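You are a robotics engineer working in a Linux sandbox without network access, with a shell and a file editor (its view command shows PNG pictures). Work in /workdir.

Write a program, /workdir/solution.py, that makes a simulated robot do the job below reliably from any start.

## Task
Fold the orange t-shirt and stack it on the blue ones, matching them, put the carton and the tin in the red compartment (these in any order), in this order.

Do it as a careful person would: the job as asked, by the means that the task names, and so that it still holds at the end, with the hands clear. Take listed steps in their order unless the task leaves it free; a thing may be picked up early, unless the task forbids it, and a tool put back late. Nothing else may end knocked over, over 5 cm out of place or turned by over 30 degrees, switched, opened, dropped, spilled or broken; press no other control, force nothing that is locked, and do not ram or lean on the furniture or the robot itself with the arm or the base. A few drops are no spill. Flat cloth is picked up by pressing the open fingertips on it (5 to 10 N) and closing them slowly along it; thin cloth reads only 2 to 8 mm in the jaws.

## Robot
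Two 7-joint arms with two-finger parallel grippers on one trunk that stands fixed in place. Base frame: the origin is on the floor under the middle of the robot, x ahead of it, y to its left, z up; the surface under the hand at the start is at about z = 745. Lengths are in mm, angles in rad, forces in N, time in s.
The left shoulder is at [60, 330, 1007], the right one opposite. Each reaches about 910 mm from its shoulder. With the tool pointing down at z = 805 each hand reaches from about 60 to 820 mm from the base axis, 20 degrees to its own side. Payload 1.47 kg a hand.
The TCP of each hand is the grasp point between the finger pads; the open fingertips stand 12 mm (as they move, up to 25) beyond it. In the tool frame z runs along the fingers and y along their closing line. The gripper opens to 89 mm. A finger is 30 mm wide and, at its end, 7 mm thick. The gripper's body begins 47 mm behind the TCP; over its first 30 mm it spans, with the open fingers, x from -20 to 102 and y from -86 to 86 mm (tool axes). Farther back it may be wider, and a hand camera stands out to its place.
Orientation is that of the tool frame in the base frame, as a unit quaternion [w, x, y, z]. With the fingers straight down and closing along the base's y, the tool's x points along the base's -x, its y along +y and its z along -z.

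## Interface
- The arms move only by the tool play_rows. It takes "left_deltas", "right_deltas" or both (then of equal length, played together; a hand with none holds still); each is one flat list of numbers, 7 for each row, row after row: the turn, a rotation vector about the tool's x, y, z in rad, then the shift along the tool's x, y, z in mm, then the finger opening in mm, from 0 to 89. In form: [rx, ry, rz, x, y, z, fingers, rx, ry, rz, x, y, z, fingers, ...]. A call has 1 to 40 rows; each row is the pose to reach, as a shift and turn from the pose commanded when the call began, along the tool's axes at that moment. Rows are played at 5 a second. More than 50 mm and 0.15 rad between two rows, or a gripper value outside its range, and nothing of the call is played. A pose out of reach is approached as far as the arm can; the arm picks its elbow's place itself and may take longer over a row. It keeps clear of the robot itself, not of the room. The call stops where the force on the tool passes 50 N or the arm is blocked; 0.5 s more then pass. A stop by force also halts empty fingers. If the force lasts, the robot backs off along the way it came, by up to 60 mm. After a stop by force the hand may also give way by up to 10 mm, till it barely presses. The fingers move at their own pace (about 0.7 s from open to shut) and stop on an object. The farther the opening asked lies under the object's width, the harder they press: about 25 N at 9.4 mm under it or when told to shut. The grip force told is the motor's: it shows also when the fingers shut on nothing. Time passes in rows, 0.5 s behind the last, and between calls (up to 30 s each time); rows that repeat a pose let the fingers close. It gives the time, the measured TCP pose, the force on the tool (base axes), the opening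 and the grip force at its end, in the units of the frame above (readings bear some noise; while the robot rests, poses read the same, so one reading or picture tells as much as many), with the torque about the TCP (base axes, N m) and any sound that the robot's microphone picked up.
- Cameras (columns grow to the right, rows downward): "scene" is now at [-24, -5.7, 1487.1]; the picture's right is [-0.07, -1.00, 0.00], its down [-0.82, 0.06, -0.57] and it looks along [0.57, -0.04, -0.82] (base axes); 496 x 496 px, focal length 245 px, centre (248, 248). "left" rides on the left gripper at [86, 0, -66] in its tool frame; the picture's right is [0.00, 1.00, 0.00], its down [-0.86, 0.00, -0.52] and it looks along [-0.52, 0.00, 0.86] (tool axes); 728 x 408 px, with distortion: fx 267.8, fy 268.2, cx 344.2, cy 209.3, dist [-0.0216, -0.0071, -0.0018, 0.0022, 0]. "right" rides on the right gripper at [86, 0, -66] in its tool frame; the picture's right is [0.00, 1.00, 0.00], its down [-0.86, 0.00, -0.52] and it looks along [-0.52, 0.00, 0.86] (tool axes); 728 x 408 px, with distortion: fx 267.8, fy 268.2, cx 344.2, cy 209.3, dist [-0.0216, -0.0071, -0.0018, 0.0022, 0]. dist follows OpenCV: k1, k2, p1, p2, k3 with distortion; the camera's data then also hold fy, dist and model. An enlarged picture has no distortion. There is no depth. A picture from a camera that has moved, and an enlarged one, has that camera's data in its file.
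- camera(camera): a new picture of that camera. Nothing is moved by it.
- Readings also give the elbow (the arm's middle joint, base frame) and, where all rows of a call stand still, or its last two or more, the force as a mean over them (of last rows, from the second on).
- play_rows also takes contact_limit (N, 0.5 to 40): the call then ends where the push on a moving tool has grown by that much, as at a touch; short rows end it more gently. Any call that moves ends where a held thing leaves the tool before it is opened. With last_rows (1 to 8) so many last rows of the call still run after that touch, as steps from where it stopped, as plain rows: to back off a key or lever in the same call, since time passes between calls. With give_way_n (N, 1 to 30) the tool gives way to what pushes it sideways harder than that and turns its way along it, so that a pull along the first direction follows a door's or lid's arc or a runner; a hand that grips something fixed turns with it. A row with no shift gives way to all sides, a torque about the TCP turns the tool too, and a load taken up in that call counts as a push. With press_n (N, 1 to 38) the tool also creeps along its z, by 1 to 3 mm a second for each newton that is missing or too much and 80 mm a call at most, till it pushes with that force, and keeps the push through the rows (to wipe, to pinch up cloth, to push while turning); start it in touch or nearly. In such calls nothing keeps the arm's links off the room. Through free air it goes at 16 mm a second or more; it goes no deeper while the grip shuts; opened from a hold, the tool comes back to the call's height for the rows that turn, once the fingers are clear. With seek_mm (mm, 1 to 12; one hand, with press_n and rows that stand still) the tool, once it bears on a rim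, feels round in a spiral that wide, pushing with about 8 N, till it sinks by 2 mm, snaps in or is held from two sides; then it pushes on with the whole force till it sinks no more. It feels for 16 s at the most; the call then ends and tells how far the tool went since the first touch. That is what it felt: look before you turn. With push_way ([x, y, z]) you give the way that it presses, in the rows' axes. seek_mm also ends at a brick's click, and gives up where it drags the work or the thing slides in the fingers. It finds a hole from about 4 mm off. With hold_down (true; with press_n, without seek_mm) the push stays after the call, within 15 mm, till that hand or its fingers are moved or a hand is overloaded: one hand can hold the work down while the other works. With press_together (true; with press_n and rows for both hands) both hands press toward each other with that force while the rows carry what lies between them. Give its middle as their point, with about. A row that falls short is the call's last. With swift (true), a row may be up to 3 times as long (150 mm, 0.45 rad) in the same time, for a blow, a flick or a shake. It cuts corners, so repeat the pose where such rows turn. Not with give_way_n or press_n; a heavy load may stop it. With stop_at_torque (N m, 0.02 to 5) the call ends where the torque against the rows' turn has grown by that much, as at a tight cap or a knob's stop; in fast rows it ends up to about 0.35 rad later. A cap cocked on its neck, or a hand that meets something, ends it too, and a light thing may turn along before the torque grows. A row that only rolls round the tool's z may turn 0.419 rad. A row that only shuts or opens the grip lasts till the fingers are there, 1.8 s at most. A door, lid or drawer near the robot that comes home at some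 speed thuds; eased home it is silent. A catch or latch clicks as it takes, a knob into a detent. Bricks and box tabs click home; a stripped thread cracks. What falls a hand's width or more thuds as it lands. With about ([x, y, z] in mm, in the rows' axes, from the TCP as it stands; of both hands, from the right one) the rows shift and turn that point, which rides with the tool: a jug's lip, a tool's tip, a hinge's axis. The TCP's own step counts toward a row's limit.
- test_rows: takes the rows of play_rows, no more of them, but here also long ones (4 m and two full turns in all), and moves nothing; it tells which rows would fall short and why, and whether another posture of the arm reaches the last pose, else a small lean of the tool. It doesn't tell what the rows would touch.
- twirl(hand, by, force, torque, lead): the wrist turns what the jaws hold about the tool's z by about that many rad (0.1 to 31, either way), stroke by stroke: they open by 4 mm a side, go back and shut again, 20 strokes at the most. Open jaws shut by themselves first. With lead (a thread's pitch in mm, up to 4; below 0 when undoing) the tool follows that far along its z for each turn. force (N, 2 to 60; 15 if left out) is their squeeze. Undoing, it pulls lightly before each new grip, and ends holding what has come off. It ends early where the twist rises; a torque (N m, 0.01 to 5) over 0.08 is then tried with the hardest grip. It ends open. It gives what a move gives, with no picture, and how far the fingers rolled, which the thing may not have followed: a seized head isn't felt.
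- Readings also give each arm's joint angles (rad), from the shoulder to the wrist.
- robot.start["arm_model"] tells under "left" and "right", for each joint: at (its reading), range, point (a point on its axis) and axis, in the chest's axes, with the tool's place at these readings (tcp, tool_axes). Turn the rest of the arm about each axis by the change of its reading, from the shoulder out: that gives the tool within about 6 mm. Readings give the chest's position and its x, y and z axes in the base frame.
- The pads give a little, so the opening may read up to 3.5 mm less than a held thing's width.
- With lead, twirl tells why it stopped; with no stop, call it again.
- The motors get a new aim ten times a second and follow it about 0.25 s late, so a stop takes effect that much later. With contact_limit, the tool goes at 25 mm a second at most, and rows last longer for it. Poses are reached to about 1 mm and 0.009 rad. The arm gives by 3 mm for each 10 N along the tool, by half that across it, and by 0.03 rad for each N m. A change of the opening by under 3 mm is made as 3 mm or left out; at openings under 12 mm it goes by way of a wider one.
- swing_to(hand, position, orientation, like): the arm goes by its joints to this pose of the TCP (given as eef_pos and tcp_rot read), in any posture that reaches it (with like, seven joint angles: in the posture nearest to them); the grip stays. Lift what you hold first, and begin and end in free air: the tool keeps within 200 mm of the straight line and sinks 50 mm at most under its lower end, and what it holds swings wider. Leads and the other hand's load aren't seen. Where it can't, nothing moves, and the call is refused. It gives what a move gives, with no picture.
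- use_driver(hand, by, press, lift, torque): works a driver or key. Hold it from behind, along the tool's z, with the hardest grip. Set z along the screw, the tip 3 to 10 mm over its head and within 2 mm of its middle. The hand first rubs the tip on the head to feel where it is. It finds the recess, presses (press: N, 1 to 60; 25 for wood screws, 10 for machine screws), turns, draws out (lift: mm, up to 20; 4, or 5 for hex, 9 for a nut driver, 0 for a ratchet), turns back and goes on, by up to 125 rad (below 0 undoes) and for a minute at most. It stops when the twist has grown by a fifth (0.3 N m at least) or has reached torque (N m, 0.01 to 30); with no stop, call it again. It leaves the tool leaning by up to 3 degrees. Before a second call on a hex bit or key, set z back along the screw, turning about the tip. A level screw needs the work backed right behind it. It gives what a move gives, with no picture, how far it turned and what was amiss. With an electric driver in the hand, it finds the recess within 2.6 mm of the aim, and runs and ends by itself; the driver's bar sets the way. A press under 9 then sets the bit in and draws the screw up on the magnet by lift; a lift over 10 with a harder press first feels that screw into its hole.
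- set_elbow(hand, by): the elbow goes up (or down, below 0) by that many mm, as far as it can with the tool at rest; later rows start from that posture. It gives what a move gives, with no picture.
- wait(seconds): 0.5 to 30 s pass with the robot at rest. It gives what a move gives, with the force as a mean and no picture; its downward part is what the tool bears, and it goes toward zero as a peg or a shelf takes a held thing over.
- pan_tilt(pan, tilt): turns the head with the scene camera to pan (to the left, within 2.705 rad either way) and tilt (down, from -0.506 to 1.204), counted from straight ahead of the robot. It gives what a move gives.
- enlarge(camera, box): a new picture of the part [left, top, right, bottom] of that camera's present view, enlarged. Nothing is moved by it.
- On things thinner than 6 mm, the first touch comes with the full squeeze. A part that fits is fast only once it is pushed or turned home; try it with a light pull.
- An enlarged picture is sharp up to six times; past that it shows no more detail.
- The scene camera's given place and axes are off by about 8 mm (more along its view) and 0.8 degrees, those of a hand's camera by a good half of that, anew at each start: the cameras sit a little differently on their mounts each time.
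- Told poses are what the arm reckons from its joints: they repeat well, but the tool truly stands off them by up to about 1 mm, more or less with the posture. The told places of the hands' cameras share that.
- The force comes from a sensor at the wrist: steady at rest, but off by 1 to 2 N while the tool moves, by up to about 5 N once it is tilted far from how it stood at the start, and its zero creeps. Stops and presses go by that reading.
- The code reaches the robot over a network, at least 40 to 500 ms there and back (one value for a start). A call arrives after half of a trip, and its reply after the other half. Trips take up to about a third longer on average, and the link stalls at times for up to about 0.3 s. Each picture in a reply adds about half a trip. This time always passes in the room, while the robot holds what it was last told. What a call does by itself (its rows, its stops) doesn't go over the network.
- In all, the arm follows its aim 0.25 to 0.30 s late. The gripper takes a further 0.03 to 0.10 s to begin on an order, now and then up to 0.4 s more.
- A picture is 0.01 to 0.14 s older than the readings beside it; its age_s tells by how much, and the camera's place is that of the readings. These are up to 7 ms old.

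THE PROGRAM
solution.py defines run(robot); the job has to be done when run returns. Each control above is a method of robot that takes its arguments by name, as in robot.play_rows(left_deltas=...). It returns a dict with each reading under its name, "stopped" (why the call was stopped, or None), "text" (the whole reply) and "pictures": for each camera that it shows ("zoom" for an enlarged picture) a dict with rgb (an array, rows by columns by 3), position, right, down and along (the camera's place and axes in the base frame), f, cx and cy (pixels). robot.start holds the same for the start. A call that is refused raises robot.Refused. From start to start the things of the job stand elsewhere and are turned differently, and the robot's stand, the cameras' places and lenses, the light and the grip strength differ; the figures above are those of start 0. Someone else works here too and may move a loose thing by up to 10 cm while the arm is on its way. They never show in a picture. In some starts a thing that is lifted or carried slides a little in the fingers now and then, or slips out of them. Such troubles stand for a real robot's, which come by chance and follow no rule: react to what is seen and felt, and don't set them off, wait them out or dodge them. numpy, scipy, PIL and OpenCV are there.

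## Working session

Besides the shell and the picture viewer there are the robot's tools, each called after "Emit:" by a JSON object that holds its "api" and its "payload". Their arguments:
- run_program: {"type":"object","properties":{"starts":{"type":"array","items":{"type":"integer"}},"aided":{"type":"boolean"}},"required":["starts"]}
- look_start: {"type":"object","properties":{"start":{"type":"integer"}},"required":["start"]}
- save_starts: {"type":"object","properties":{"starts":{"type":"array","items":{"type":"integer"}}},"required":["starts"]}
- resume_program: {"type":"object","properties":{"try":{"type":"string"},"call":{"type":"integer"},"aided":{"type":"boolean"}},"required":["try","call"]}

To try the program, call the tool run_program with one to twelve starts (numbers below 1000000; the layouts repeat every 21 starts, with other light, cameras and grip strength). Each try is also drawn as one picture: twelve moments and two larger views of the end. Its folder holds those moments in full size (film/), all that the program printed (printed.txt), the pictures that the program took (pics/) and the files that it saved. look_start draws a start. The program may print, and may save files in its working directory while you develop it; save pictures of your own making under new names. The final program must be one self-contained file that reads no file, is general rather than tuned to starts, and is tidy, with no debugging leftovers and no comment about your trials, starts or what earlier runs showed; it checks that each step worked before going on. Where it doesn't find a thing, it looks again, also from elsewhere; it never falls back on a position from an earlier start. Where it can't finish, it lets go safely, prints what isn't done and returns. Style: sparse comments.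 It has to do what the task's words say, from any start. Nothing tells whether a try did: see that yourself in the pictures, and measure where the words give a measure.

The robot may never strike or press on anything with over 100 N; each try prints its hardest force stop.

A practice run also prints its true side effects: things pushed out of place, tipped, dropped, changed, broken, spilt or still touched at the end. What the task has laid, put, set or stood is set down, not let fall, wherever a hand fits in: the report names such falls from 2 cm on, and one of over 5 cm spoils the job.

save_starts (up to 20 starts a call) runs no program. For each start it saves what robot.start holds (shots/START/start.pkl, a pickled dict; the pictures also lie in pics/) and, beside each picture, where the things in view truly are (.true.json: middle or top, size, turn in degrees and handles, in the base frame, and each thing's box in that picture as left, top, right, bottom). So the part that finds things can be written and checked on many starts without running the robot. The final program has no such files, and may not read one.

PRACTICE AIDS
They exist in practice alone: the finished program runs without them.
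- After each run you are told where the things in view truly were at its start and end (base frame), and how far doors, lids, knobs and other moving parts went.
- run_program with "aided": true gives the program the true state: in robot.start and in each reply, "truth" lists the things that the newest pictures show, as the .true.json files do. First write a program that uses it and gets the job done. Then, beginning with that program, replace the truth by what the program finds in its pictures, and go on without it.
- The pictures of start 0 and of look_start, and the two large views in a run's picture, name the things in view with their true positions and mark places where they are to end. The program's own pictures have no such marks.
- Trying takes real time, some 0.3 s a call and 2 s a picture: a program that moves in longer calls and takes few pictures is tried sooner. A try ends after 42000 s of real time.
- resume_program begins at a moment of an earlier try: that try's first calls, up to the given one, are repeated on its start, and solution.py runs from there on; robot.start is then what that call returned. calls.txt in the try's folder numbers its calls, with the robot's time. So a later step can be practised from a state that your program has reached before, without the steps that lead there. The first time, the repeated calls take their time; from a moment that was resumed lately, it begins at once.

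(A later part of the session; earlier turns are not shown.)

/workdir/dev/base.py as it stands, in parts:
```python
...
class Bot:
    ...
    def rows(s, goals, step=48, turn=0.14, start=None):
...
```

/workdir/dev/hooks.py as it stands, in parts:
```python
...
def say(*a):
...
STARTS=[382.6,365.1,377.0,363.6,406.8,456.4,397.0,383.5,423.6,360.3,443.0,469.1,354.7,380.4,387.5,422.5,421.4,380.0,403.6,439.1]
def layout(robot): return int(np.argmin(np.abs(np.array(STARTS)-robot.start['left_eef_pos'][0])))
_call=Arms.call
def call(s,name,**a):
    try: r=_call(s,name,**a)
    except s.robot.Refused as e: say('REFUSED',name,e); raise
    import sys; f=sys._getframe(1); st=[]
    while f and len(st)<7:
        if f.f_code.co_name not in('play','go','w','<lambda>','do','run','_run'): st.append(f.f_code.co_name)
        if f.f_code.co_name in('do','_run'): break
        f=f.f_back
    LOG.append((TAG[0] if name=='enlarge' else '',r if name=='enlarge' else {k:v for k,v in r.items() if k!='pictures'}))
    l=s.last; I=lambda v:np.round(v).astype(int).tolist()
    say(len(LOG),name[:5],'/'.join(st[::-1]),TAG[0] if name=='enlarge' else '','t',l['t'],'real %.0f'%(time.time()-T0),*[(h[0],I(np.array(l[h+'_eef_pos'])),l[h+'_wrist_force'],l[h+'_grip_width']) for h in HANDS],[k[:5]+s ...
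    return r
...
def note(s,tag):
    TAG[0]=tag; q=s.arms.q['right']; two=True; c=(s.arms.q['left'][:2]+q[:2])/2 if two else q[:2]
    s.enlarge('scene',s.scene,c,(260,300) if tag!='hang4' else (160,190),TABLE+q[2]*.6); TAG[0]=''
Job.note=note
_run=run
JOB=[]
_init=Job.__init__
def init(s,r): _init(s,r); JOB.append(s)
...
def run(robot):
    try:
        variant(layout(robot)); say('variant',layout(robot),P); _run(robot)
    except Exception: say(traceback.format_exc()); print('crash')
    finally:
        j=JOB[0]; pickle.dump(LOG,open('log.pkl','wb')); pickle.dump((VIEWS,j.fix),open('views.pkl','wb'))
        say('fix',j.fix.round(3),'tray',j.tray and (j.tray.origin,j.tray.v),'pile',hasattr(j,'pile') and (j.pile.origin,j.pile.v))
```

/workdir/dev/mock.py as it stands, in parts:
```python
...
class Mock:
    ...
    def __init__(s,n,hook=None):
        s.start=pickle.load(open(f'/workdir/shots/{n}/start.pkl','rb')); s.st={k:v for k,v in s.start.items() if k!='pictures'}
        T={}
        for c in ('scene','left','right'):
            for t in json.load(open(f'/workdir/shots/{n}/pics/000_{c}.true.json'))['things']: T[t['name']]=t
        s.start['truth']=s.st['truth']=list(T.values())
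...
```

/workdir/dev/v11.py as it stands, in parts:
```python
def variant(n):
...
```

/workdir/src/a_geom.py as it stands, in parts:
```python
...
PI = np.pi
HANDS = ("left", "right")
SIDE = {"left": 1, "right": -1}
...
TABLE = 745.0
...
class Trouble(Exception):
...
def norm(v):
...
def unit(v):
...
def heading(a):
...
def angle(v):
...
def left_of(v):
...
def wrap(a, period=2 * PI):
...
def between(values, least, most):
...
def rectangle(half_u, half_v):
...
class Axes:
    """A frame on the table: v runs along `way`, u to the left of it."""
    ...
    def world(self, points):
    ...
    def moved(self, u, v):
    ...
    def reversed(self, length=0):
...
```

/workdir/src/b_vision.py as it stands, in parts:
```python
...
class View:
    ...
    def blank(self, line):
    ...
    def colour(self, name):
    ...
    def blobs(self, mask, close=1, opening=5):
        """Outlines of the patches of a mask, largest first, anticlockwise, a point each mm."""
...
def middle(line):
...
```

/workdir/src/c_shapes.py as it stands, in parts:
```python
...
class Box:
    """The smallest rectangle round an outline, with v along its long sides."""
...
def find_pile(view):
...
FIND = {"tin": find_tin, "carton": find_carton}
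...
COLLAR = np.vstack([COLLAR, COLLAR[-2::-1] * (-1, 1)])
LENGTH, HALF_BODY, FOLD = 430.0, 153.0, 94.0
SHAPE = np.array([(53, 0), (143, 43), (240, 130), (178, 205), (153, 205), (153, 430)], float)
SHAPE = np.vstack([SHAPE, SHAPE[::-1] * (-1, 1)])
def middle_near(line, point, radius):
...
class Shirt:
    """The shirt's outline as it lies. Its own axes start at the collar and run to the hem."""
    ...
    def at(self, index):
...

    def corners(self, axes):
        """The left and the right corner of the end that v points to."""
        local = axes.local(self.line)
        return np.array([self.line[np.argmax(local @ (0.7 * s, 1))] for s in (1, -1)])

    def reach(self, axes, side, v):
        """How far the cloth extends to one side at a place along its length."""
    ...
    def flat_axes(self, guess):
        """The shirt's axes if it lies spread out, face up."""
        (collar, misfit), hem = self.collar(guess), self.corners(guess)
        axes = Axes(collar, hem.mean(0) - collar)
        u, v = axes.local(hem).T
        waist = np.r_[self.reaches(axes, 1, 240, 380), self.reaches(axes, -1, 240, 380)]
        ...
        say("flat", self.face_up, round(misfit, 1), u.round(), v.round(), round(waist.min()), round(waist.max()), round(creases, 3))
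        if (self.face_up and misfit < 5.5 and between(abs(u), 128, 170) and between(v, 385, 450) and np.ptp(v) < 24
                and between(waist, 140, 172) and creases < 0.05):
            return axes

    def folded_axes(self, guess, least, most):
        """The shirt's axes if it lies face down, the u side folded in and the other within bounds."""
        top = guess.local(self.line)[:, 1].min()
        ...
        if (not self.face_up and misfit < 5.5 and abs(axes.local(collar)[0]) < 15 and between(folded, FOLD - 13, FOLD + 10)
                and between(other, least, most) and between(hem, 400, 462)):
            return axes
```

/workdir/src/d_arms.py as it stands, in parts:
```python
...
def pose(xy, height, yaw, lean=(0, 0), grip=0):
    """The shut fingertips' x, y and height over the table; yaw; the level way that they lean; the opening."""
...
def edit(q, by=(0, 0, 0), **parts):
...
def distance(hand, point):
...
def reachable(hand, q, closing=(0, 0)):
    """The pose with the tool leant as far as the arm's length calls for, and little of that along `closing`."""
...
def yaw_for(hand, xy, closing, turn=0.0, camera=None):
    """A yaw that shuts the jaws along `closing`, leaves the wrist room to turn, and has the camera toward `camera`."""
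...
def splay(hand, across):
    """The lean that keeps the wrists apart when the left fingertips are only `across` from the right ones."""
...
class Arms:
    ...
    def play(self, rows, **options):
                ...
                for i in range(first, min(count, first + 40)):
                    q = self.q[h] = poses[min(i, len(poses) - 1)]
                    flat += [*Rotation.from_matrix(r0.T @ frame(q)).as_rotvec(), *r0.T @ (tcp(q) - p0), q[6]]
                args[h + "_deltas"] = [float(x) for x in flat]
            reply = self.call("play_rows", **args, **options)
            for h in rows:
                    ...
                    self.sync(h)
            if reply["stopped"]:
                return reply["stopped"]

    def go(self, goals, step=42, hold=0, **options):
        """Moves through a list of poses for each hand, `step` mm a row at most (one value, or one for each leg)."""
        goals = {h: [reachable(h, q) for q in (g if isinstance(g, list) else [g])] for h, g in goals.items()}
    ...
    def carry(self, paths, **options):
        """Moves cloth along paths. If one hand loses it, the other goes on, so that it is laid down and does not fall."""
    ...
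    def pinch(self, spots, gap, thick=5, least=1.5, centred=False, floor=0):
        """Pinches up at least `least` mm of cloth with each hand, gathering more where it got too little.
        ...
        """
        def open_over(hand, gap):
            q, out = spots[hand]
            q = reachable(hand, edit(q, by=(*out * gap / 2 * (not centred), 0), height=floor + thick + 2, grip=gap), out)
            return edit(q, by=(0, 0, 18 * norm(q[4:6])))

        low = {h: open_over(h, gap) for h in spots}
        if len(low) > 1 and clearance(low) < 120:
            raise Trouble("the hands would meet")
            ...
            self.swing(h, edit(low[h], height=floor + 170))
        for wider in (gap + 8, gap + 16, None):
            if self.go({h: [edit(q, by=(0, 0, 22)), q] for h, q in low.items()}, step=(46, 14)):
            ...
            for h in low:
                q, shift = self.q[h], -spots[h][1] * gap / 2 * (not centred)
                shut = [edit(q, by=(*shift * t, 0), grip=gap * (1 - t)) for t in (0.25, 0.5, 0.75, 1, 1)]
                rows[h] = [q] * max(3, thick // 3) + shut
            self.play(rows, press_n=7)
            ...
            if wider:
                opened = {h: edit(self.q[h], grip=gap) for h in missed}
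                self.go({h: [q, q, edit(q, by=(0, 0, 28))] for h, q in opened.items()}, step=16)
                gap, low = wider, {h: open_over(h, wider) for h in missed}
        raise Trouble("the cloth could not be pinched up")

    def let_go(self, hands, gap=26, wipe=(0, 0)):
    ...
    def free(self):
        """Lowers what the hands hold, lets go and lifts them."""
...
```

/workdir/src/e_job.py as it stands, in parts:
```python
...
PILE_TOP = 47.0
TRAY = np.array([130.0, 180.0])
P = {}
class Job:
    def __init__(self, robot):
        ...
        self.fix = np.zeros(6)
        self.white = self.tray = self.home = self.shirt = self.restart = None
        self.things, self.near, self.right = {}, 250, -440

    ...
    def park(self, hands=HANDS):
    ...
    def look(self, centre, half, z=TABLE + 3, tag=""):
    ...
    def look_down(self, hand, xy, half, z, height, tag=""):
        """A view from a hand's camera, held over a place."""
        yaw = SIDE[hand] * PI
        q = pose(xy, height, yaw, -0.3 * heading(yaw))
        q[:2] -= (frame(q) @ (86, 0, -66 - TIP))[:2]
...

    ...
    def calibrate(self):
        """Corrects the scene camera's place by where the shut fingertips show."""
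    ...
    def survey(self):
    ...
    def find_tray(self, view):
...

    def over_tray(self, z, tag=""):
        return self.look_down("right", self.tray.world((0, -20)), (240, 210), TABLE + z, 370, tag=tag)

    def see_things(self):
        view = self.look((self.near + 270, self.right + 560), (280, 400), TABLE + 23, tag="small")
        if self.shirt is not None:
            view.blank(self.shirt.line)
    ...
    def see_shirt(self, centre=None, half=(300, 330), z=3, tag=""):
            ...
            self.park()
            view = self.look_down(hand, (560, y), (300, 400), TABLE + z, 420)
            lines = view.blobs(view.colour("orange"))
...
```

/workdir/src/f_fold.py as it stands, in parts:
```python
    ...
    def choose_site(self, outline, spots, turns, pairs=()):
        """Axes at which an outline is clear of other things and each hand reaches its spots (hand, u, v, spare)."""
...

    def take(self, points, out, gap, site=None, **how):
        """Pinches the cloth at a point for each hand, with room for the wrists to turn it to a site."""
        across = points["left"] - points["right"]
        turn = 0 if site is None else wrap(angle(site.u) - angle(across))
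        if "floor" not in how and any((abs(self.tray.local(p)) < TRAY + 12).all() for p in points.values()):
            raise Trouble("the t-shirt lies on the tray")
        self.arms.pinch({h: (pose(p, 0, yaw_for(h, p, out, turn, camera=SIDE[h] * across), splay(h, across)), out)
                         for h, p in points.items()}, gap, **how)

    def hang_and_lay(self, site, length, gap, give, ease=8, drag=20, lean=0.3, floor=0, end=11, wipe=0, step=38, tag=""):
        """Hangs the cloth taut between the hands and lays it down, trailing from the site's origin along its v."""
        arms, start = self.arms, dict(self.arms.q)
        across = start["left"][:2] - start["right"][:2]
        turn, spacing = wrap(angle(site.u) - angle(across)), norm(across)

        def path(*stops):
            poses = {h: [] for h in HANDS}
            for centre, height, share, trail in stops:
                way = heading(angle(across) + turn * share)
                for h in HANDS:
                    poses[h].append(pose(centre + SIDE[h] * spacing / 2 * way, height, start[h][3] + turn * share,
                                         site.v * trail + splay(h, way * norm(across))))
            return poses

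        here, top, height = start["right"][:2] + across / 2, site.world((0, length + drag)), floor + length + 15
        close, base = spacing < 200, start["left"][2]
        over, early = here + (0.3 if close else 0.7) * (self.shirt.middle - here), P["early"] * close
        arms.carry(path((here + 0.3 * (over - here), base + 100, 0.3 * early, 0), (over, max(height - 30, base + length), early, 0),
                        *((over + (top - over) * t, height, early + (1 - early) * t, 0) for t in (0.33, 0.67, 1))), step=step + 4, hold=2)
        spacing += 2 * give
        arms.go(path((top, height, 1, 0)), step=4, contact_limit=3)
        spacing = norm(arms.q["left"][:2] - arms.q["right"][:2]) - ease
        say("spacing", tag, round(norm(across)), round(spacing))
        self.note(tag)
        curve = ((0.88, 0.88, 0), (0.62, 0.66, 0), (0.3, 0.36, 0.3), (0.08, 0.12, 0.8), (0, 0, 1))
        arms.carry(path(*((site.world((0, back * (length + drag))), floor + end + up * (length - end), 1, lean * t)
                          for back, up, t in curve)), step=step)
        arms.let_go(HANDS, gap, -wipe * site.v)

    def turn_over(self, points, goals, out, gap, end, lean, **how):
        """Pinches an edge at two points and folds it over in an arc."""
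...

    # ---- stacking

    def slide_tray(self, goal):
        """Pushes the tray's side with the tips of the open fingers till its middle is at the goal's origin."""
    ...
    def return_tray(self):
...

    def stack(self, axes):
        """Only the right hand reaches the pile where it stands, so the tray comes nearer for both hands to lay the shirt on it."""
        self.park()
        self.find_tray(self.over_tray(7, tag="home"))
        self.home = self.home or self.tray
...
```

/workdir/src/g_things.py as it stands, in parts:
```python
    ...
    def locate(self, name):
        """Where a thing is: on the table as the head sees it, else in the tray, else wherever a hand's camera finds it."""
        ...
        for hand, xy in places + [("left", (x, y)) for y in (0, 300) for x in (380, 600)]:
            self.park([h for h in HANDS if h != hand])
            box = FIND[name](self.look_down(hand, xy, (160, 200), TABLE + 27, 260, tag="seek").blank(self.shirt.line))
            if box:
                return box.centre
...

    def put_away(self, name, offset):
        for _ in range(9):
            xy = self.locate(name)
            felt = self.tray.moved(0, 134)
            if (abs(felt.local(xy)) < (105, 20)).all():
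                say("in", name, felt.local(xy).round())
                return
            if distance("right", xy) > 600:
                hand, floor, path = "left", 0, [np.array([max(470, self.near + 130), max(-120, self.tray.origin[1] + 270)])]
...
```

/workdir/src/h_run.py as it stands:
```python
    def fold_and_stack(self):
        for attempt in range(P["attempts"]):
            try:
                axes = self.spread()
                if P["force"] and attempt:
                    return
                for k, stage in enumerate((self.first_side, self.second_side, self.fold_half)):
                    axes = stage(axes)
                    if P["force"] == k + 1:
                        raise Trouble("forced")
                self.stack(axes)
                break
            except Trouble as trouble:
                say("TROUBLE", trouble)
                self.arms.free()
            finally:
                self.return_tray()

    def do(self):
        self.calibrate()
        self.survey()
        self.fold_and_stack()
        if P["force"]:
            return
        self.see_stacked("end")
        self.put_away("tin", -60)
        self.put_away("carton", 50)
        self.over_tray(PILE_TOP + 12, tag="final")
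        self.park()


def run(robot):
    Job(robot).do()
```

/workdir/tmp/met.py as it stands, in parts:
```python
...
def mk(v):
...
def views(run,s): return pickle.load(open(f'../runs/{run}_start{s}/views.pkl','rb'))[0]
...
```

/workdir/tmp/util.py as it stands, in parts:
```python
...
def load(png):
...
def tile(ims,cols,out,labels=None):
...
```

View /workdir/tmp/o1.png

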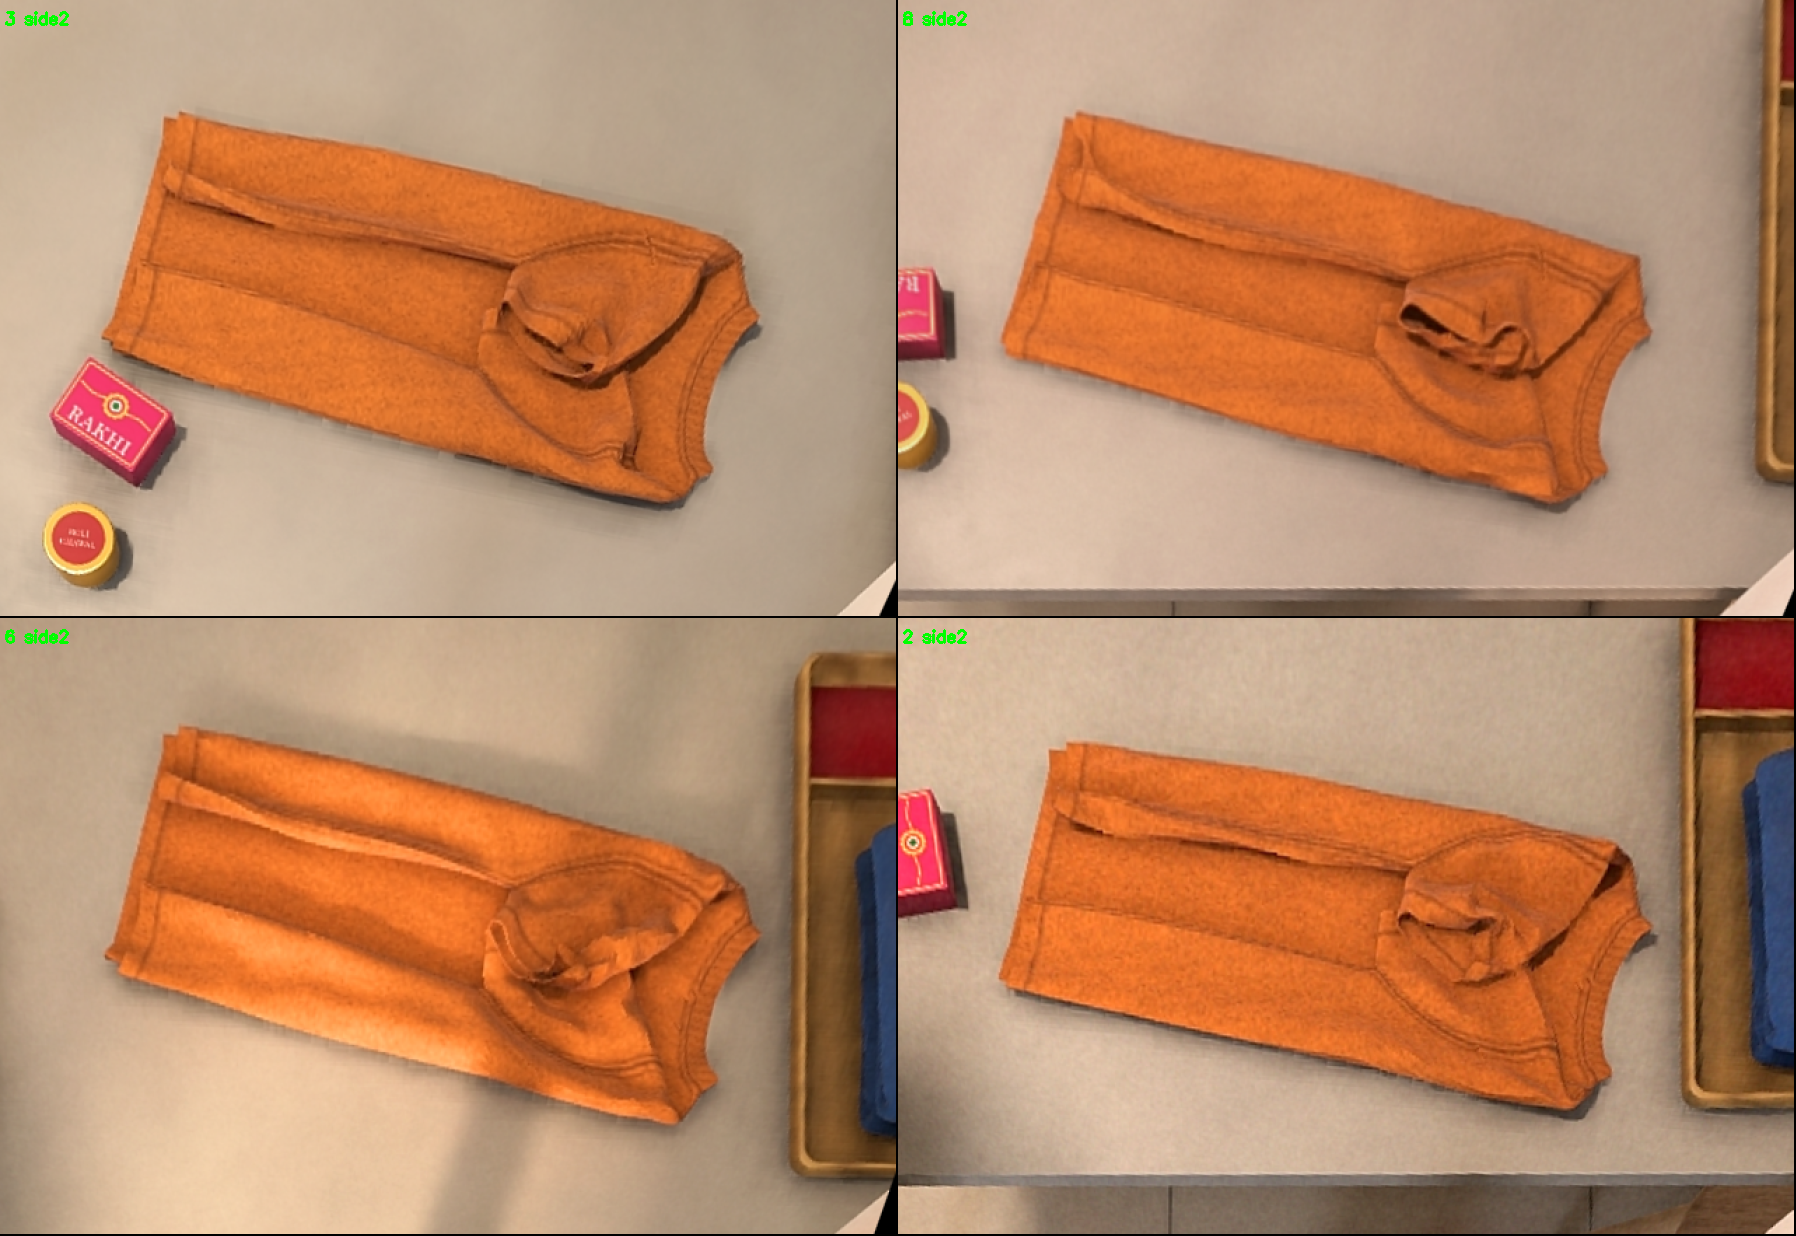

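```bash
cd /workdir && cp -r src dev/src11 && python - <<'EOF'
import re
def sub(path, old, new):
    s=open(path).read(); assert s.count(old)==1,(path,old[:50],s.count(old)); open(path,'w').write(s.replace(old,new))
c='src/c_shapes.py'
sub(c,'430.0, 153.0, 94.0','430.0, 153.0, 85.0')
sub(c,'''    def corners(self, axes):
        """The left and the right corner of the end that v points to."""
        local = axes.local(self.line)
        return np.array([self.line[np.argmax(local @ (0.7 * s, 1))] for s in (1, -1)])
''','''    def extreme(self, axes, u, v):
        return self.line[np.argmax(axes.local(self.line) @ (u, v))]

    def farthest_pair(self):
        line = self.line[::4]
        return line[list(np.unravel_index(norm(line[:, None] - line).argmax(), (len(line),) * 2))]

    def hem(self):
        """Axes at the middle of a straight, square end as wide as the body, pointing out, and half its width; or None."""
        starts, best = np.arange(0, len(self.line), 2), []
        for span in range(264, 336, 4):
            steps = np.r_[-70, np.linspace(0, span, 13).round(), span + 70].astype(int)
            seen = self.at(starts[:, None] + steps) @ [1, 1j]
            chord = seen[:, -2] - seen[:, 1]
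            seen = (seen - seen[:, 1:2]) * (chord.conj() / abs(chord))[:, None]
            bend, turns = abs(seen[:, 1:-1].imag).max(1), np.angle([-seen[:, 0].conj(), seen[:, -1] - seen[:, -2]])
            fits = (abs(chord) > 258) & (bend < 14) & (turns.min(0) > 1.15) & (turns.max(0) < 2.4)
            best += [(abs(chord[i]) - bend[i] - 0.6 * span, starts[i], span) for i in np.flatnonzero(fits)]
        if best:
            _, first, span = max(best)
            a, b = self.at([first, first + span])
            return Axes((a + b) / 2, left_of(a - b)), norm(a - b) / 2
''')
sub(c,'self.collar(guess), self.corners(guess)','self.collar(guess), np.array([self.extreme(guess, u, 1) for u in (0.7, -0.7)])')
sub(c,'between(v, 385, 450)','between(v, 405, 450)')
sub(c,'between(hem, 400, 462)','between(hem, 392, 462)')

d='src/d_arms.py'
sub(d,'''            if reply["stopped"]:
                return reply["stopped"]
''','''            if reply["stopped"]:
                return reply["stopped"]
            if first + 40 < count and any(norm(self.q[h][:3] - rows[h][first + 39][:3]) > 3 for h in rows):
                return "out of reach"
''')
sub(d,'''        def open_over(hand, gap):
            q, out = spots[hand]
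            q = reachable(hand, edit(q, by=(*out * gap / 2 * (not centred), 0), height=floor + thick + 2, grip=gap), out)
            return edit(q, by=(0, 0, 18 * norm(q[4:6])))

        low = {h: open_over(h, gap) for h in spots}
''','''        def open_over(hand, wider):
            q, out = spots[hand]
            shift = out * (gap / 2 * (not centred) - 0.8 * wider)
            q = reachable(hand, edit(q, by=(*shift, 0), height=floor + thick + 2, grip=gap + wider), out)
            return edit(q, by=(0, 0, 18 * norm(q[4:6])))

        low = {h: open_over(h, 0) for h in spots}
''')
sub(d,'for wider in (gap + 8, gap + 16, None):','for wider in (7, 14, 21, None):')
sub(d,'''                q, shift = self.q[h], -spots[h][1] * gap / 2 * (not centred)
                shut = [edit(q, by=(*shift * t, 0), grip=gap * (1 - t)) for t in (0.25, 0.5, 0.75, 1, 1)]
''','''                q = self.q[h]
                shift = -spots[h][1] * q[6] / 2 * (not centred)
                shut = [edit(q, by=(*shift * t, 0), grip=q[6] * (1 - t)) for t in (0.25, 0.5, 0.75, 1, 1)]
''')
sub(d,'edit(self.q[h], grip=gap) for h in missed','edit(self.q[h], grip=low[h][6]) for h in missed')
sub(d,'gap, low = wider, {h: open_over(h, wider) for h in missed}','low = {h: open_over(h, wider) for h in missed}')

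e='src/e_job.py'
sub(e,'self.white = self.tray = self.home = self.shirt = self.restart = None','self.white = self.tray = self.home = self.shirt = None')
sub(e,'''        yaw = SIDE[hand] * PI
        q = pose(xy''','''        self.park([h for h in HANDS if h != hand])
        yaw = SIDE[hand] * PI
        q = pose(xy''')
sub(e,'''            self.park()
            view = self.look_down(hand''','''            view = self.look_down(hand''')
sub(e,'''    def over_tray(self, z, tag=""):
        return self.look_down("right", self.tray.world((0, -20)), (240, 210), TABLE + z, 370, tag=tag)
''','''    def over_tray(self, z, tag=""):
        return self.look_down("right", self.tray.world((0, -20)), (240, 210), TABLE + z, 370, tag=tag)

    def on_tray(self, points, margin):
        return (abs(self.tray.local(points)) < TRAY + margin).all(-1)
''')

f='src/f_fold.py'
s=open(f).read()
head=s[:s.index('    def take(')]
body='''    def take(self, points, out, gap, site=None, **how):
        """Pinches the cloth at a point for each hand, with room for the wrists to turn it to a site."""
        across = points["left"] - points["right"]
        turn = 0 if site is None else wrap(angle(site.u) - angle(across))
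        if not how.get("floor") and self.on_tray(list(points.values()), 12).any():
            raise Trouble("the t-shirt lies on the tray")
        self.arms.pinch({h: (pose(p, 0, yaw_for(h, p, out, turn, camera=SIDE[h] * across), splay(h, across)), out)
                         for h, p in points.items()}, gap, **how)

    def hang_and_lay(self, site, length, gap, give, ease=8, drag=20, lean=0.2, floor=0, end=11, wipe=0, step=38, tag=""):
        """Hangs the cloth taut between the hands and lays it down, trailing from the site's origin along its v."""
        arms, start = self.arms, dict(self.arms.q)
        across = start["left"][:2] - start["right"][:2]
        turn, spacing = wrap(angle(site.u) - angle(across)), norm(across)

        def path(*stops):
            poses = {h: [] for h in HANDS}
            for centre, height, share, trail in stops:
                way = heading(angle(across) + turn * share)
                for h in HANDS:
                    poses[h].append(pose(centre + SIDE[h] * spacing / 2 * way, height, start[h][3] + turn * share,
                                         site.v * trail + splay(h, way * norm(across))))
            return poses

        here, top, height = start["right"][:2] + across / 2, site.world((0, length + drag)), floor + length + 15
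        over = here + (0.3 if spacing < 200 else 0.7) * (self.shirt.middle - here)
        base = start["left"][2]
        arms.carry(path((here + 0.3 * (over - here), base + 100, 0, 0), (over, max(height - 30, base + length), 0, 0),
                        *((over + (top - over) * t, height, t, 0) for t in (0.33, 0.67, 1))), step=step + 4, hold=2)
        spacing = min(spacing + 2 * give, max(spacing, 515))
        arms.go(path((top, height, 1, 0)), step=4, contact_limit=2.5)
        spacing = norm(arms.q["left"][:2] - arms.q["right"][:2]) - ease
        say("spacing", tag, round(norm(across)), round(spacing))
        self.note(tag)
        curve = ((0.88, 0.88, 0), (0.62, 0.66, 0), (0.3, 0.36, 0.3), (0.08, 0.12, 0.8), (0, 0, 1))
        arms.carry(path(*((site.world((0, back * (length + drag))), floor + end + up * (length - end), 1, lean * t)
                          for back, up, t in curve)), step=step)
        arms.let_go(HANDS, gap, -wipe * site.v)

    def turn_over(self, points, goals, out, gap, end, lean, wipe, **how):
        """Pinches an edge at two points and folds it over in an arc."""
        arms = self.arms
        self.take(points, out, gap, **how)
        paths = {}
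        for h, goal in goals.items():
            q, tilt = arms.q[h], splay(h, points["left"] - points["right"])
            way = goal + out * (out @ (points[h] - q[:2])) - q[:2]
            paths[h] = [pose(q[:2] + way * (1 - np.cos(PI * t)) / 2, 6 + (end - 6) * t + 0.36 * norm(way) * np.sin(PI * t),
                             q[3], tilt + out * lean * t) for t in np.linspace(0, 1, 9)[1:]]
        arms.carry(paths, step=36)
        arms.let_go(HANDS, min(gap, 30), -wipe * out)

    # ---- spreading the shirt

    def drag_out(self):
        """Draws the heap by its outermost corner to the free middle of the table."""
        arms, shirt = self.arms, self.shirt
        tip = shirt.line[np.argmax(shirt.line @ heading(-1.25))]
        out = unit(tip - shirt.middle)
        arms.pinch({"left": (pose(tip - 45 * out, 0, yaw_for("left", tip, out)), out)}, 36, thick=10)
        end = np.array([max(490, self.near + 175), max(min(-180, tip[1] - 270), self.tray.origin[1] + 190)])
        q = edit(arms.q["left"], lean=(0, 0))
        arms.carry({"left": [edit(q, height=80), edit(q, xy=end + 0.3 * (tip - end), height=80), edit(q, xy=end, height=15)]})
        arms.let_go(["left"], 36)
        self.see_shirt(end + (90, 130), (220, 300), tag="dragged")

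    def shake_out(self):
        """Lifts the shirt by one corner, so that its folds fall open, and lays it down again."""
        arms, shirt = self.arms, self.shirt
        site = self.choose_site(rectangle(120, 215) + (0, 215), [(h, 0, v, 0) for h in HANDS for v in (0, 420)], np.arange(-0.2, 0.4, 0.1))
        tips = shirt.line + 26 * (shirt.middle - shirt.line) / norm(shirt.middle - shirt.line)[:, None]
        on_pile = (abs(self.tray.local(tips) + (0, 46)) < (80, 100)).all(1)
        point = tips[np.argmax(norm(tips - shirt.middle) + 999 * (on_pile | ~self.on_tray(tips, 35)))]
        hand, out = min(HANDS, key=lambda h: distance(h, point)), unit(point - shirt.middle)
        floor, turn = PILE_TOP * self.on_tray(point, 0), wrap(angle(site.v) - angle(out), PI)
        arms.pinch({hand: (pose(point, 0, yaw_for(hand, point, out, turn)), out)}, 34, thick=20, centred=True, floor=floor)
        q = edit(arms.q[hand], lean=(0, 0))
        lift = [edit(q, xy=(point + shirt.middle) / 2, height=floor + 200), edit(q, xy=shirt.middle, height=floor + 480)]
        lay = [pose(site.world((0, v)), height, q[3] + turn) for v, height in ((420, floor + 480), (400, 420), (290, 290), (110, 120), (0, 12))]
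        arms.carry({hand: lift + lay})
        arms.let_go([hand], 34)
        self.see_shirt(site.world((0, 215)), tag="shaken")

    def hang_by_tips(self, tips, length):
        """Hangs the shirt by two points of its outline. Returns where it is laid, and on which side the first point is."""
        if norm(tips[0] - tips[1]) < 200:
            tips = self.shirt.farthest_pair()
        side = 1 if (tips[0] - tips[1]) @ heading(1.75) > 0 else -1
        points = {h: p + 20 * unit(middle_near(self.shirt.line, p, 45) - p) for h, p in zip(HANDS[::side], tips)}
        site = self.choose_site([(235, 0), (160, 90), (153, 310), (-153, 310), (-160, 90), (-235, 0)],
                                [(h, SIDE[h] * u, v, spare) for h in HANDS for u, v, spare in ((131, 292, -10), (220, 0, 0), (220, 330, 110))],
                                np.arange(-0.1, 0.55, 0.05))
        self.take(points, left_of(unit(points["left"] - points["right"])), 36, site, thick=8, centred=True)
        self.hang_and_lay(site, length, 36, give=90, ease=12, drag=-10, lean=0.3, tag="hang1")
        self.see_shirt(site.world((0, length / 2)), (length / 2 + 95, 330), tag="laid")
        return site, side

    def hang_by_hem(self, axes, half):
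        """Hangs the shirt by the hem's corners and lays it down with the collar far, face up if the arms allow."""
        shirt, gap = self.shirt, 31
        corners = [axes.world((u, shirt.end(axes, 1, u) - gap / 2 - P["hemmargin"])) for u in (half - 20, 20 - half)]
        points = dict(zip(HANDS, corners[::-1] if shirt.face_up else corners))
        if unit(points["left"] - points["right"])[1] < -0.55 or any(distance(h, p) > 820 for h, p in points.items()):
            points = dict(zip(HANDS, sorted(corners, key=lambda p: -p[1])))
        spots = [(h, 131 * SIDE[h], v, spare) for h in HANDS for v, spare in ((0, 0), (430, 120))]
        site = self.choose_site([(u, LENGTH - v) for u, v in SHAPE], spots + [("left", 90, 18, 0), ("right", 90, 390, 0)],
                                np.arange(-0.25, 0.3, 0.05), [((90, 18), (90, 390))])
        self.take(points, axes.v, gap, site, least=2.7, centred=True)
        self.hang_and_lay(site.moved(0, 15), 420, gap, give=13, ease=6, wipe=28, tag="hang2")
        self.see_shirt(site.world((0, 215)), tag="flat")
        return site

    def spread(self, again):
        """Hangs the shirt by its corners till the hem shows, then by the hem. Returns its axes once it lies flat and face up."""
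        self.see_shirt(tag="heap")
        if again and P["shake"] or self.home or self.on_tray(self.shirt.line, -10).any():
            self.shake_out()
            self.return_tray()
        elif self.shirt.middle[1] > 60 and not again:
            self.drag_out()
        tips, length = self.shirt.farthest_pair(), 400 if again else 330
        for _ in range(P["rounds"]):
            site, side = self.hang_by_tips(tips, length)
            shirt, hem = self.shirt, self.shirt.hem()
            say("hem", hem and (site.local(hem[0].origin).round(), round(hem[1])), shirt.face_up)
            tips, length = (shirt.extreme(site, 0.35 * side, 1), shirt.extreme(site, side, -0.7)), 400
            if hem:
                site = self.hang_by_hem(*hem)
                shirt = self.shirt
                axes = shirt.flat_axes(site.reversed())
                if axes and not self.reject():
                    return axes
                tips = shirt.extreme(site, 1, 0.3), shirt.extreme(site, *((-1, 0.3) if shirt.face_up else (1, -0.7)))
        raise Trouble("the t-shirt does not lie flat")

    def reject(self):
        return False

    # ---- folding

    def first_side(self, axes):
        """Lifts the face-up shirt by the fold line of one side and lays it face down, that side on top."""
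        shirt, gap = self.shirt, 40
        low = HALF_BODY - shirt.reach(axes, -1, 370) - FOLD + 3
        points = {"right": axes.world((-FOLD, shirt.end(axes, -1, -FOLD) + 22)),
                  "left": axes.world((low, shirt.end(axes, 1, low) - 22))}
        site = self.choose_site([(min(u, FOLD), v) for u, v in SHAPE],
                                [("left", -135, 412, 0), ("right", -230, 150, 0), ("right", -62, 412, 0), ("left", 62, 40, 0),
                                 ("right", FOLD, 40, 0), ("left", -250, 412, 110), ("right", -250, 40, 110)],
                                np.arange(1.0, 1.6, 0.05))
        line = Axes(site.world((FOLD - 8, 225)), -site.u)
        self.take(points, left_of(unit(points["left"] - points["right"])), gap, line, least=2.7, centred=True)
        self.hang_and_lay(line, 340, gap, give=12, ease=6, tag="hang3")
        return self.check(self.see_shirt(site.world((-70, 215)), (260, 320), tag="side1").folded_axes(site, 125, 175), "first side")

    def second_side(self, axes):
        shirt, gap = self.shirt, 24
        local = axes.local(shirt.line)
        sleeve = local[(local[:, 1] > 40) & (local[:, 1] < 240)]
        collar = axes.local(shirt.collar(axes)[0])[0]
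        points, goals = {}, {}
        for h, v, margin, fold in (("left", shirt.end(axes, 1, -120) - 19, 1, P["hemfold2"]),
                                   ("right", sleeve[sleeve[:, 0] < sleeve[:, 0].min() + 20, 1].mean(), -4, P["cufffold"])):
            u = shirt.reach(axes, -1, v) - margin - gap
            points[h], goals[h] = axes.world((-u, v)), axes.world((u - 2 * fold - 5, v))
        self.turn_over(points, goals, -axes.u, gap, end=P["end2"], lean=0.4, wipe=P["wipe2"], least=1.2)
        return self.check(self.see_shirt(axes.world((0, 215)), (220, 320), tag="side2").folded_axes(axes, FOLD - 24, FOLD + 26), "second side")

    def fold_half(self, axes):
        """Folds the collar end over to the hem. Returns axes from the fold to the collar."""
        shirt, gap, points, goals = self.shirt, P["hgap"], {}, {}
        collar, hem = axes.local(shirt.collar(axes)[0])[0], np.median([shirt.end(axes, 1, u) for u in (-60, 0, 60)])
        centre = (shirt.reach(axes, 1, 380) - shirt.reach(axes, -1, 380)) / 2
        for h in HANDS:
            u = 63 * SIDE[h]
            v = shirt.end(axes, -1, collar + u) + P["hmargin"] + gap
            points[h], goals[h] = axes.world((collar + u, v - gap / 2 * P["hcentred"])), axes.world((centre + u, hem - v + P["over"]))
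        self.turn_over(points, goals, -axes.v, gap, end=22, lean=0.3, wipe=0, thick=11, least=1.9, centred=P["hcentred"])
        return self.check(self.see_shirt(axes.world((0, 300)), (200, 240), z=14, tag="half").bundle_axes(axes), "half")

    @staticmethod
    def check(axes, fold):
        if axes is None:
            raise Trouble("the %s is not folded neatly" % fold)
        return axes

    def note(self, tag):
        pass

'''
tray=s[s.index('    # ---- stacking'):s.index('    def stack(')]
tail='''    def fetch_pile(self):
        """Only the right hand reaches the pile where it stands, so the tray comes nearer for both hands to lay the shirt on it."""
        self.find_tray(self.over_tray(7, tag="home"))
        tray = self.tray
        self.home = self.home or tray
        across = min(-200, self.shirt.line[:, 1].min() - 50 - TRAY @ np.abs([tray.u[1], tray.v[1]])) - tray.origin[1]
        if across > 30:
            ahead = np.clip((520 - tray.origin[0]) / across, -0.3 + tray.u[0], 0.3 + tray.u[0])
            self.slide_tray(Axes(tray.origin + across * np.array([ahead, 1]), tray.v))
        for _ in range(2):
            box = find_pile(self.over_tray(PILE_TOP - 3, tag="pile"))
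            if box:
                return Axes(box.centre, heading(box.yaw))
            self.find_tray(self.look(self.tray.origin, (300, 320), TABLE + 7))
        raise Trouble("the blue pile is not in sight")

    def lay_on(self, pile, axes, floor):
        shirt, gap = self.shirt, 40
        row = shirt.end(axes, -1, 0) + 50
        centre = (shirt.reach(axes, 1, row) - shirt.reach(axes, -1, row)) / 2
        across = {h: centre + P["tu"] * SIDE[h] for h in HANDS}
        points = {h: axes.world((u, shirt.end(axes, -1, u) + gap - 6)) for h, u in across.items()}
        site = pile.moved(0, gap - 130)
        self.take(points, -axes.v, gap, site, thick=22, least=2.7, floor=floor)
        self.hang_and_lay(site, 200, gap, give=4, ease=2, drag=40, lean=0.3, floor=PILE_TOP, end=16, step=26, tag="hang4")

    def stack(self, axes):
        pile = self.pile = self.fetch_pile()
        axes = self.check(self.see_shirt(axes.origin, (170, 170), z=14, tag="half2").bundle_axes(axes), "half")
        for floor in (0, PILE_TOP, PILE_TOP):
            self.lay_on(pile, axes, floor)
            axes = self.check(self.see_stacked("top").bundle_axes(pile), "t-shirt on the pile")
            local = pile.local(self.shirt.line)
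            say("stacked", local.min(0).round(), local.max(0).round(), round(wrap(angle(axes.v) - angle(pile.v)), 2))
            if abs(pile.local(axes.origin)).max() < 15 and axes.v @ pile.v > np.cos(0.12) and not (P["relay"] and not floor):
                return
        raise Trouble("the t-shirt does not lie square on the pile")

    def see_stacked(self, tag):
        view = self.over_tray(PILE_TOP + 12, tag=tag)
        lines = view.blobs(view.colour("orange"))
        if not lines:
            raise Trouble("the t-shirt is not on the pile")
        self.shirt = Shirt(view, lines[0])
        return self.shirt

'''
open(f,'w').write(head+body+tray+tail)
open(c,'a').write('''

    def bundle_axes(self, guess):
        """The axes at the middle of the folded shirt, if it is square, about the pile's size and face up."""
        box = Box(self.line)
        axes = Axes(box.centre, heading(angle(guess.v) + wrap(box.yaw - angle(guess.v), PI / 2)))
        width, length = np.ptp(axes.local(self.line), axis=0)
        say("bundle", self.face_up, round(width), round(length), round(box.fill, 2))
        if self.face_up and box.fill > 0.78 and 160 < width < 230 and 195 < length < 262:
            return axes
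''')

g='src/g_things.py'
sub(g,'''            self.park([h for h in HANDS if h != hand])
''','')
sub(g,'''    def put_away(self, name, offset):
        for _ in range(9):
            xy = self.locate(name)
            felt = self.tray.moved(0, 134)
            if (abs(felt.local(xy)) < (105, 20)).all():
                say("in", name, felt.local(xy).round())
                return
''','''    def in_compartment(self, name):
        self.find_tray(self.over_tray(7))
        felt = self.tray.moved(0, 134)
        box = FIND[name](self.look_down("right", felt.origin, (120, 190), TABLE + 29, 260, tag="in").blank(self.shirt.line))
        say("in", name, box and felt.local(box.centre).round())
        return box is not None and (abs(felt.local(box.centre)) < (105, 20)).all()

    def put_away(self, name, offset):
        for _ in range(9):
            xy = self.locate(name)
            if self.on_tray(xy, 0) and self.in_compartment(name):
                return
''')
open('src/h_run.py','w').write('''    def fold_and_stack(self):
        for attempt in range(P["attempts"]):
            try:
                axes = self.spread(again=attempt > 0)
                if P["stop"] and (attempt or not P["force"]):
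                    return
                for k, stage in enumerate((self.first_side, self.second_side, self.fold_half, self.stack)):
                    axes = stage(axes)
                    if P["force"] == k + 1 and not attempt:
                        raise Trouble("forced")
                return True
            except (Trouble, self.arms.robot.Refused) as trouble:
                say("TROUBLE", trouble)
                self.arms.free()

    def do(self):
        self.calibrate()
        self.survey()
        done = self.fold_and_stack()
        self.return_tray()
        if not done:
            return
        self.see_stacked("end")
        self.put_away("tin", -60)
        self.put_away("carton", 50)
        self.over_tray(PILE_TOP + 12, tag="final")
        self.park()


def run(robot):
    Job(robot).do()
''')
h='dev/hooks.py'
sub(h,"if f.f_code.co_name not in('play','go','w','<lambda>','do','run','_run')","if f.f_code.co_name not in('play','go','w','<lambda>','do','run','_run','fold_and_stack')")
sub(h,"; TAG[0]=''\nJob.note=note","""; TAG[0]=''
    if P.get('slip') and P['slip'][0]==tag:
        h=P.pop('slip')[1]; q=s.arms.q[h]; s.arms.go({h:edit(q,grip=30)},hold=3); s.arms.go({h:edit(q,grip=0)},hold=2)
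Job.note=note
Job.reject=lambda s:P.pop('reject',False)""")
sub(h,"variant(layout(robot));","variant(layout(robot),round(float(np.sum(robot.start['pictures']['scene']['position'])),1));")
EOF
cat src/c_shapes.py | tail -22 | head -14
```

```text
        top = guess.local(self.line)[:, 1].min()
        rows = top + np.arange(60, 390, 10)
        slope, u = theilslopes([self.reach(guess, 1, v) for v in rows], rows, method="joint")[:2]
        axes = Axes(guess.world((u - FOLD, 0)), guess.v + slope * guess.u)
        axes = Axes(axes.world((0, axes.local(self.line)[:, 1].min())), axes.v)
        collar, misfit = self.collar(axes)
        folded, other = self.reaches(axes, 1, 60, 390), self.reaches(axes, -1, 230, 400)
        hem = np.array([self.end(axes, 1, u) for u in (-60, 0, 60)])
        say("side", self.face_up, round(misfit, 1), axes.local(collar).round(), round(folded.min()), round(folded.max()), round(other.min()), round(other.max()), hem.round(), self.reaches(axes, -1, 50, 230).round()[::2])
        if (not self.face_up and misfit < 5.5 and abs(axes.local(collar)[0]) < 15 and between(folded, FOLD - 13, FOLD + 10)
                and between(other, least, most) and between(hem, 392, 462)):
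            return axes
```

Emit:
{"api": "save_starts", "payload": {"starts": [25,26,27,28,29,30,31,32,33,34,35,36]}}

```text
shots/25: start.pkl, pics/000_scene.true.json, pics/000_right.true.json, pics/000_left.true.json
shots/26: start.pkl, pics/000_scene.true.json, pics/000_right.true.json, pics/000_left.true.json
shots/27: start.pkl, pics/000_scene.true.json, pics/000_right.true.json, pics/000_left.true.json
shots/28: start.pkl, pics/000_scene.true.json, pics/000_right.true.json, pics/000_left.true.json
shots/29: start.pkl, pics/000_scene.true.json, pics/000_right.true.json, pics/000_left.true.json
shots/30: start.pkl, pics/000_scene.true.json, pics/000_right.true.json, pics/000_left.true.json
shots/31: start.pkl, pics/000_scene.true.json, pics/000_right.true.json, pics/000_left.true.json
shots/32: start.pkl, pics/000_scene.true.json, pics/000_right.true.json, pics/000_left.true.json
shots/33: start.pkl, pics/000_scene.true.json, pics/000_right.true.json, pics/000_left.true.json
shots/34: start.pkl, pics/000_scene.true.json, pics/000_right.true.json, pics/000_left.true.json
shots/35: start.pkl, pics/000_scene.true.json, pics/000_right.true.json, pics/000_left.true.json
shots/36: start.pkl, pics/000_scene.true.json, pics/000_right.true.json, pics/000_left.true.json
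```

```bash
cd /workdir && python - <<'EOF'
import pickle,numpy as np
F={}
for n in list(range(20))+list(range(25,37)):
    s=pickle.load(open(f'shots/{n}/start.pkl','rb')); F[(float(s['left_eef_pos'][0]),round(float(np.sum(s['pictures']['scene']['position'])),1))]=n
print(len(F),[k for k in F if F[k] in(4,25,5,26)])
open('dev/v12.py','w').write('''FP=%r
def variant(n,fp):
    n=FP.get((STARTS[n],fp),n)
    k=[9,11,12,13,15,16,17,19,0,1,2,3].index(n) if n in(9,11,12,13,15,16,17,19,0,1,2,3) else n%%12
    P.update(hemmargin=-3, shake=1, rounds=4, hemfold2=78, cufffold=(78,84)[k//6], end2=(14,11)[k//2%%2], wipe2=(0,30,45)[k%%3], hgap=(36,44)[k%%2], hcentred=k//2%%2, hmargin=(5,18,30)[k//4],
             over=(40,50)[k//3%%2], tu=66, relay=k in(2,9), force=0, stop=0, attempts=1, n=n)
    if n>20:
        P.update(stop=1, attempts=2, rounds=4, hmargin=22, hgap=40, relay=0)
        P.update({25:dict(slip=('hang2','right'),attempts=1,rounds=5), 26:dict(slip=('hang2','left'),attempts=1,rounds=5), 27:dict(slip=('hang1','left'),attempts=1,rounds=5), 28:dict(reject=True,attempts=1),
                  29:dict(slip=('hang3','left'),force=1,shake=0), 30:dict(slip=('hang3','right'),force=1), 31:dict(force=1,shake=0), 32:dict(force=2,shake=0), 33:dict(force=2),
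                  34:dict(force=3), 35:dict(force=3,shake=0), 36:dict(force=4,rounds=3)}[n])
''' % F)
EOF
cat src/*.py dev/hooks.py dev/v12.py > solution.py && cd tmp && cat > hemt.py <<'EOF'
from met import *
from util import tile
import time
ims=[];lab=[];miss=0;n=0
for run in('010','011'):
  for s in (0,1,2,3,4,5,6,7,8,18,10,14):
    for v in views(run,s):
        if v[0] not in('laid','flat','shaken','side1','side2','half','dragged'): continue
        V=mk(v); L=V.blobs(V.colour('orange'))
        if not L: continue
        sh=S.Shirt(V,L[0]); t=time.time(); h=sh.hem(); n+=1
        if v[0]=='laid' and h and run=='010': continue
        if v[0] in('side1','side2','half','dragged') and not h: continue
        if run=='010' and v[0]=='flat' and h: continue
        im=V.rgb.copy()
        if h:
            for u in(1,-1): cv2.circle(im,tuple((V.corner-h[0].world((u*h[1],0)))[::-1].astype(int).tolist()),12,(0,0,255),-1)
        c=(V.corner-sh.middle).astype(int); im=np.pad(im,((300,300),(300,300),(0,0)))[c[0]+30:c[0]+570,c[1]+30:c[1]+570]
        ims.append(cv2.resize(im,None,fx=.3,fy=.3,interpolation=cv2.INTER_AREA)); lab.append(f'{s}{v[0][:5]}{"U" if sh.face_up else "D"}')
print(n,time.time()-t); tile(ims,11,'o.png',lab)
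EOF
python hemt.py
```

```text
32 [(406.8, 1464.9), (456.4, 1469.7), (410.0, 1459.8), (390.9, 1454.4)]
154 0.012483358383178711
```

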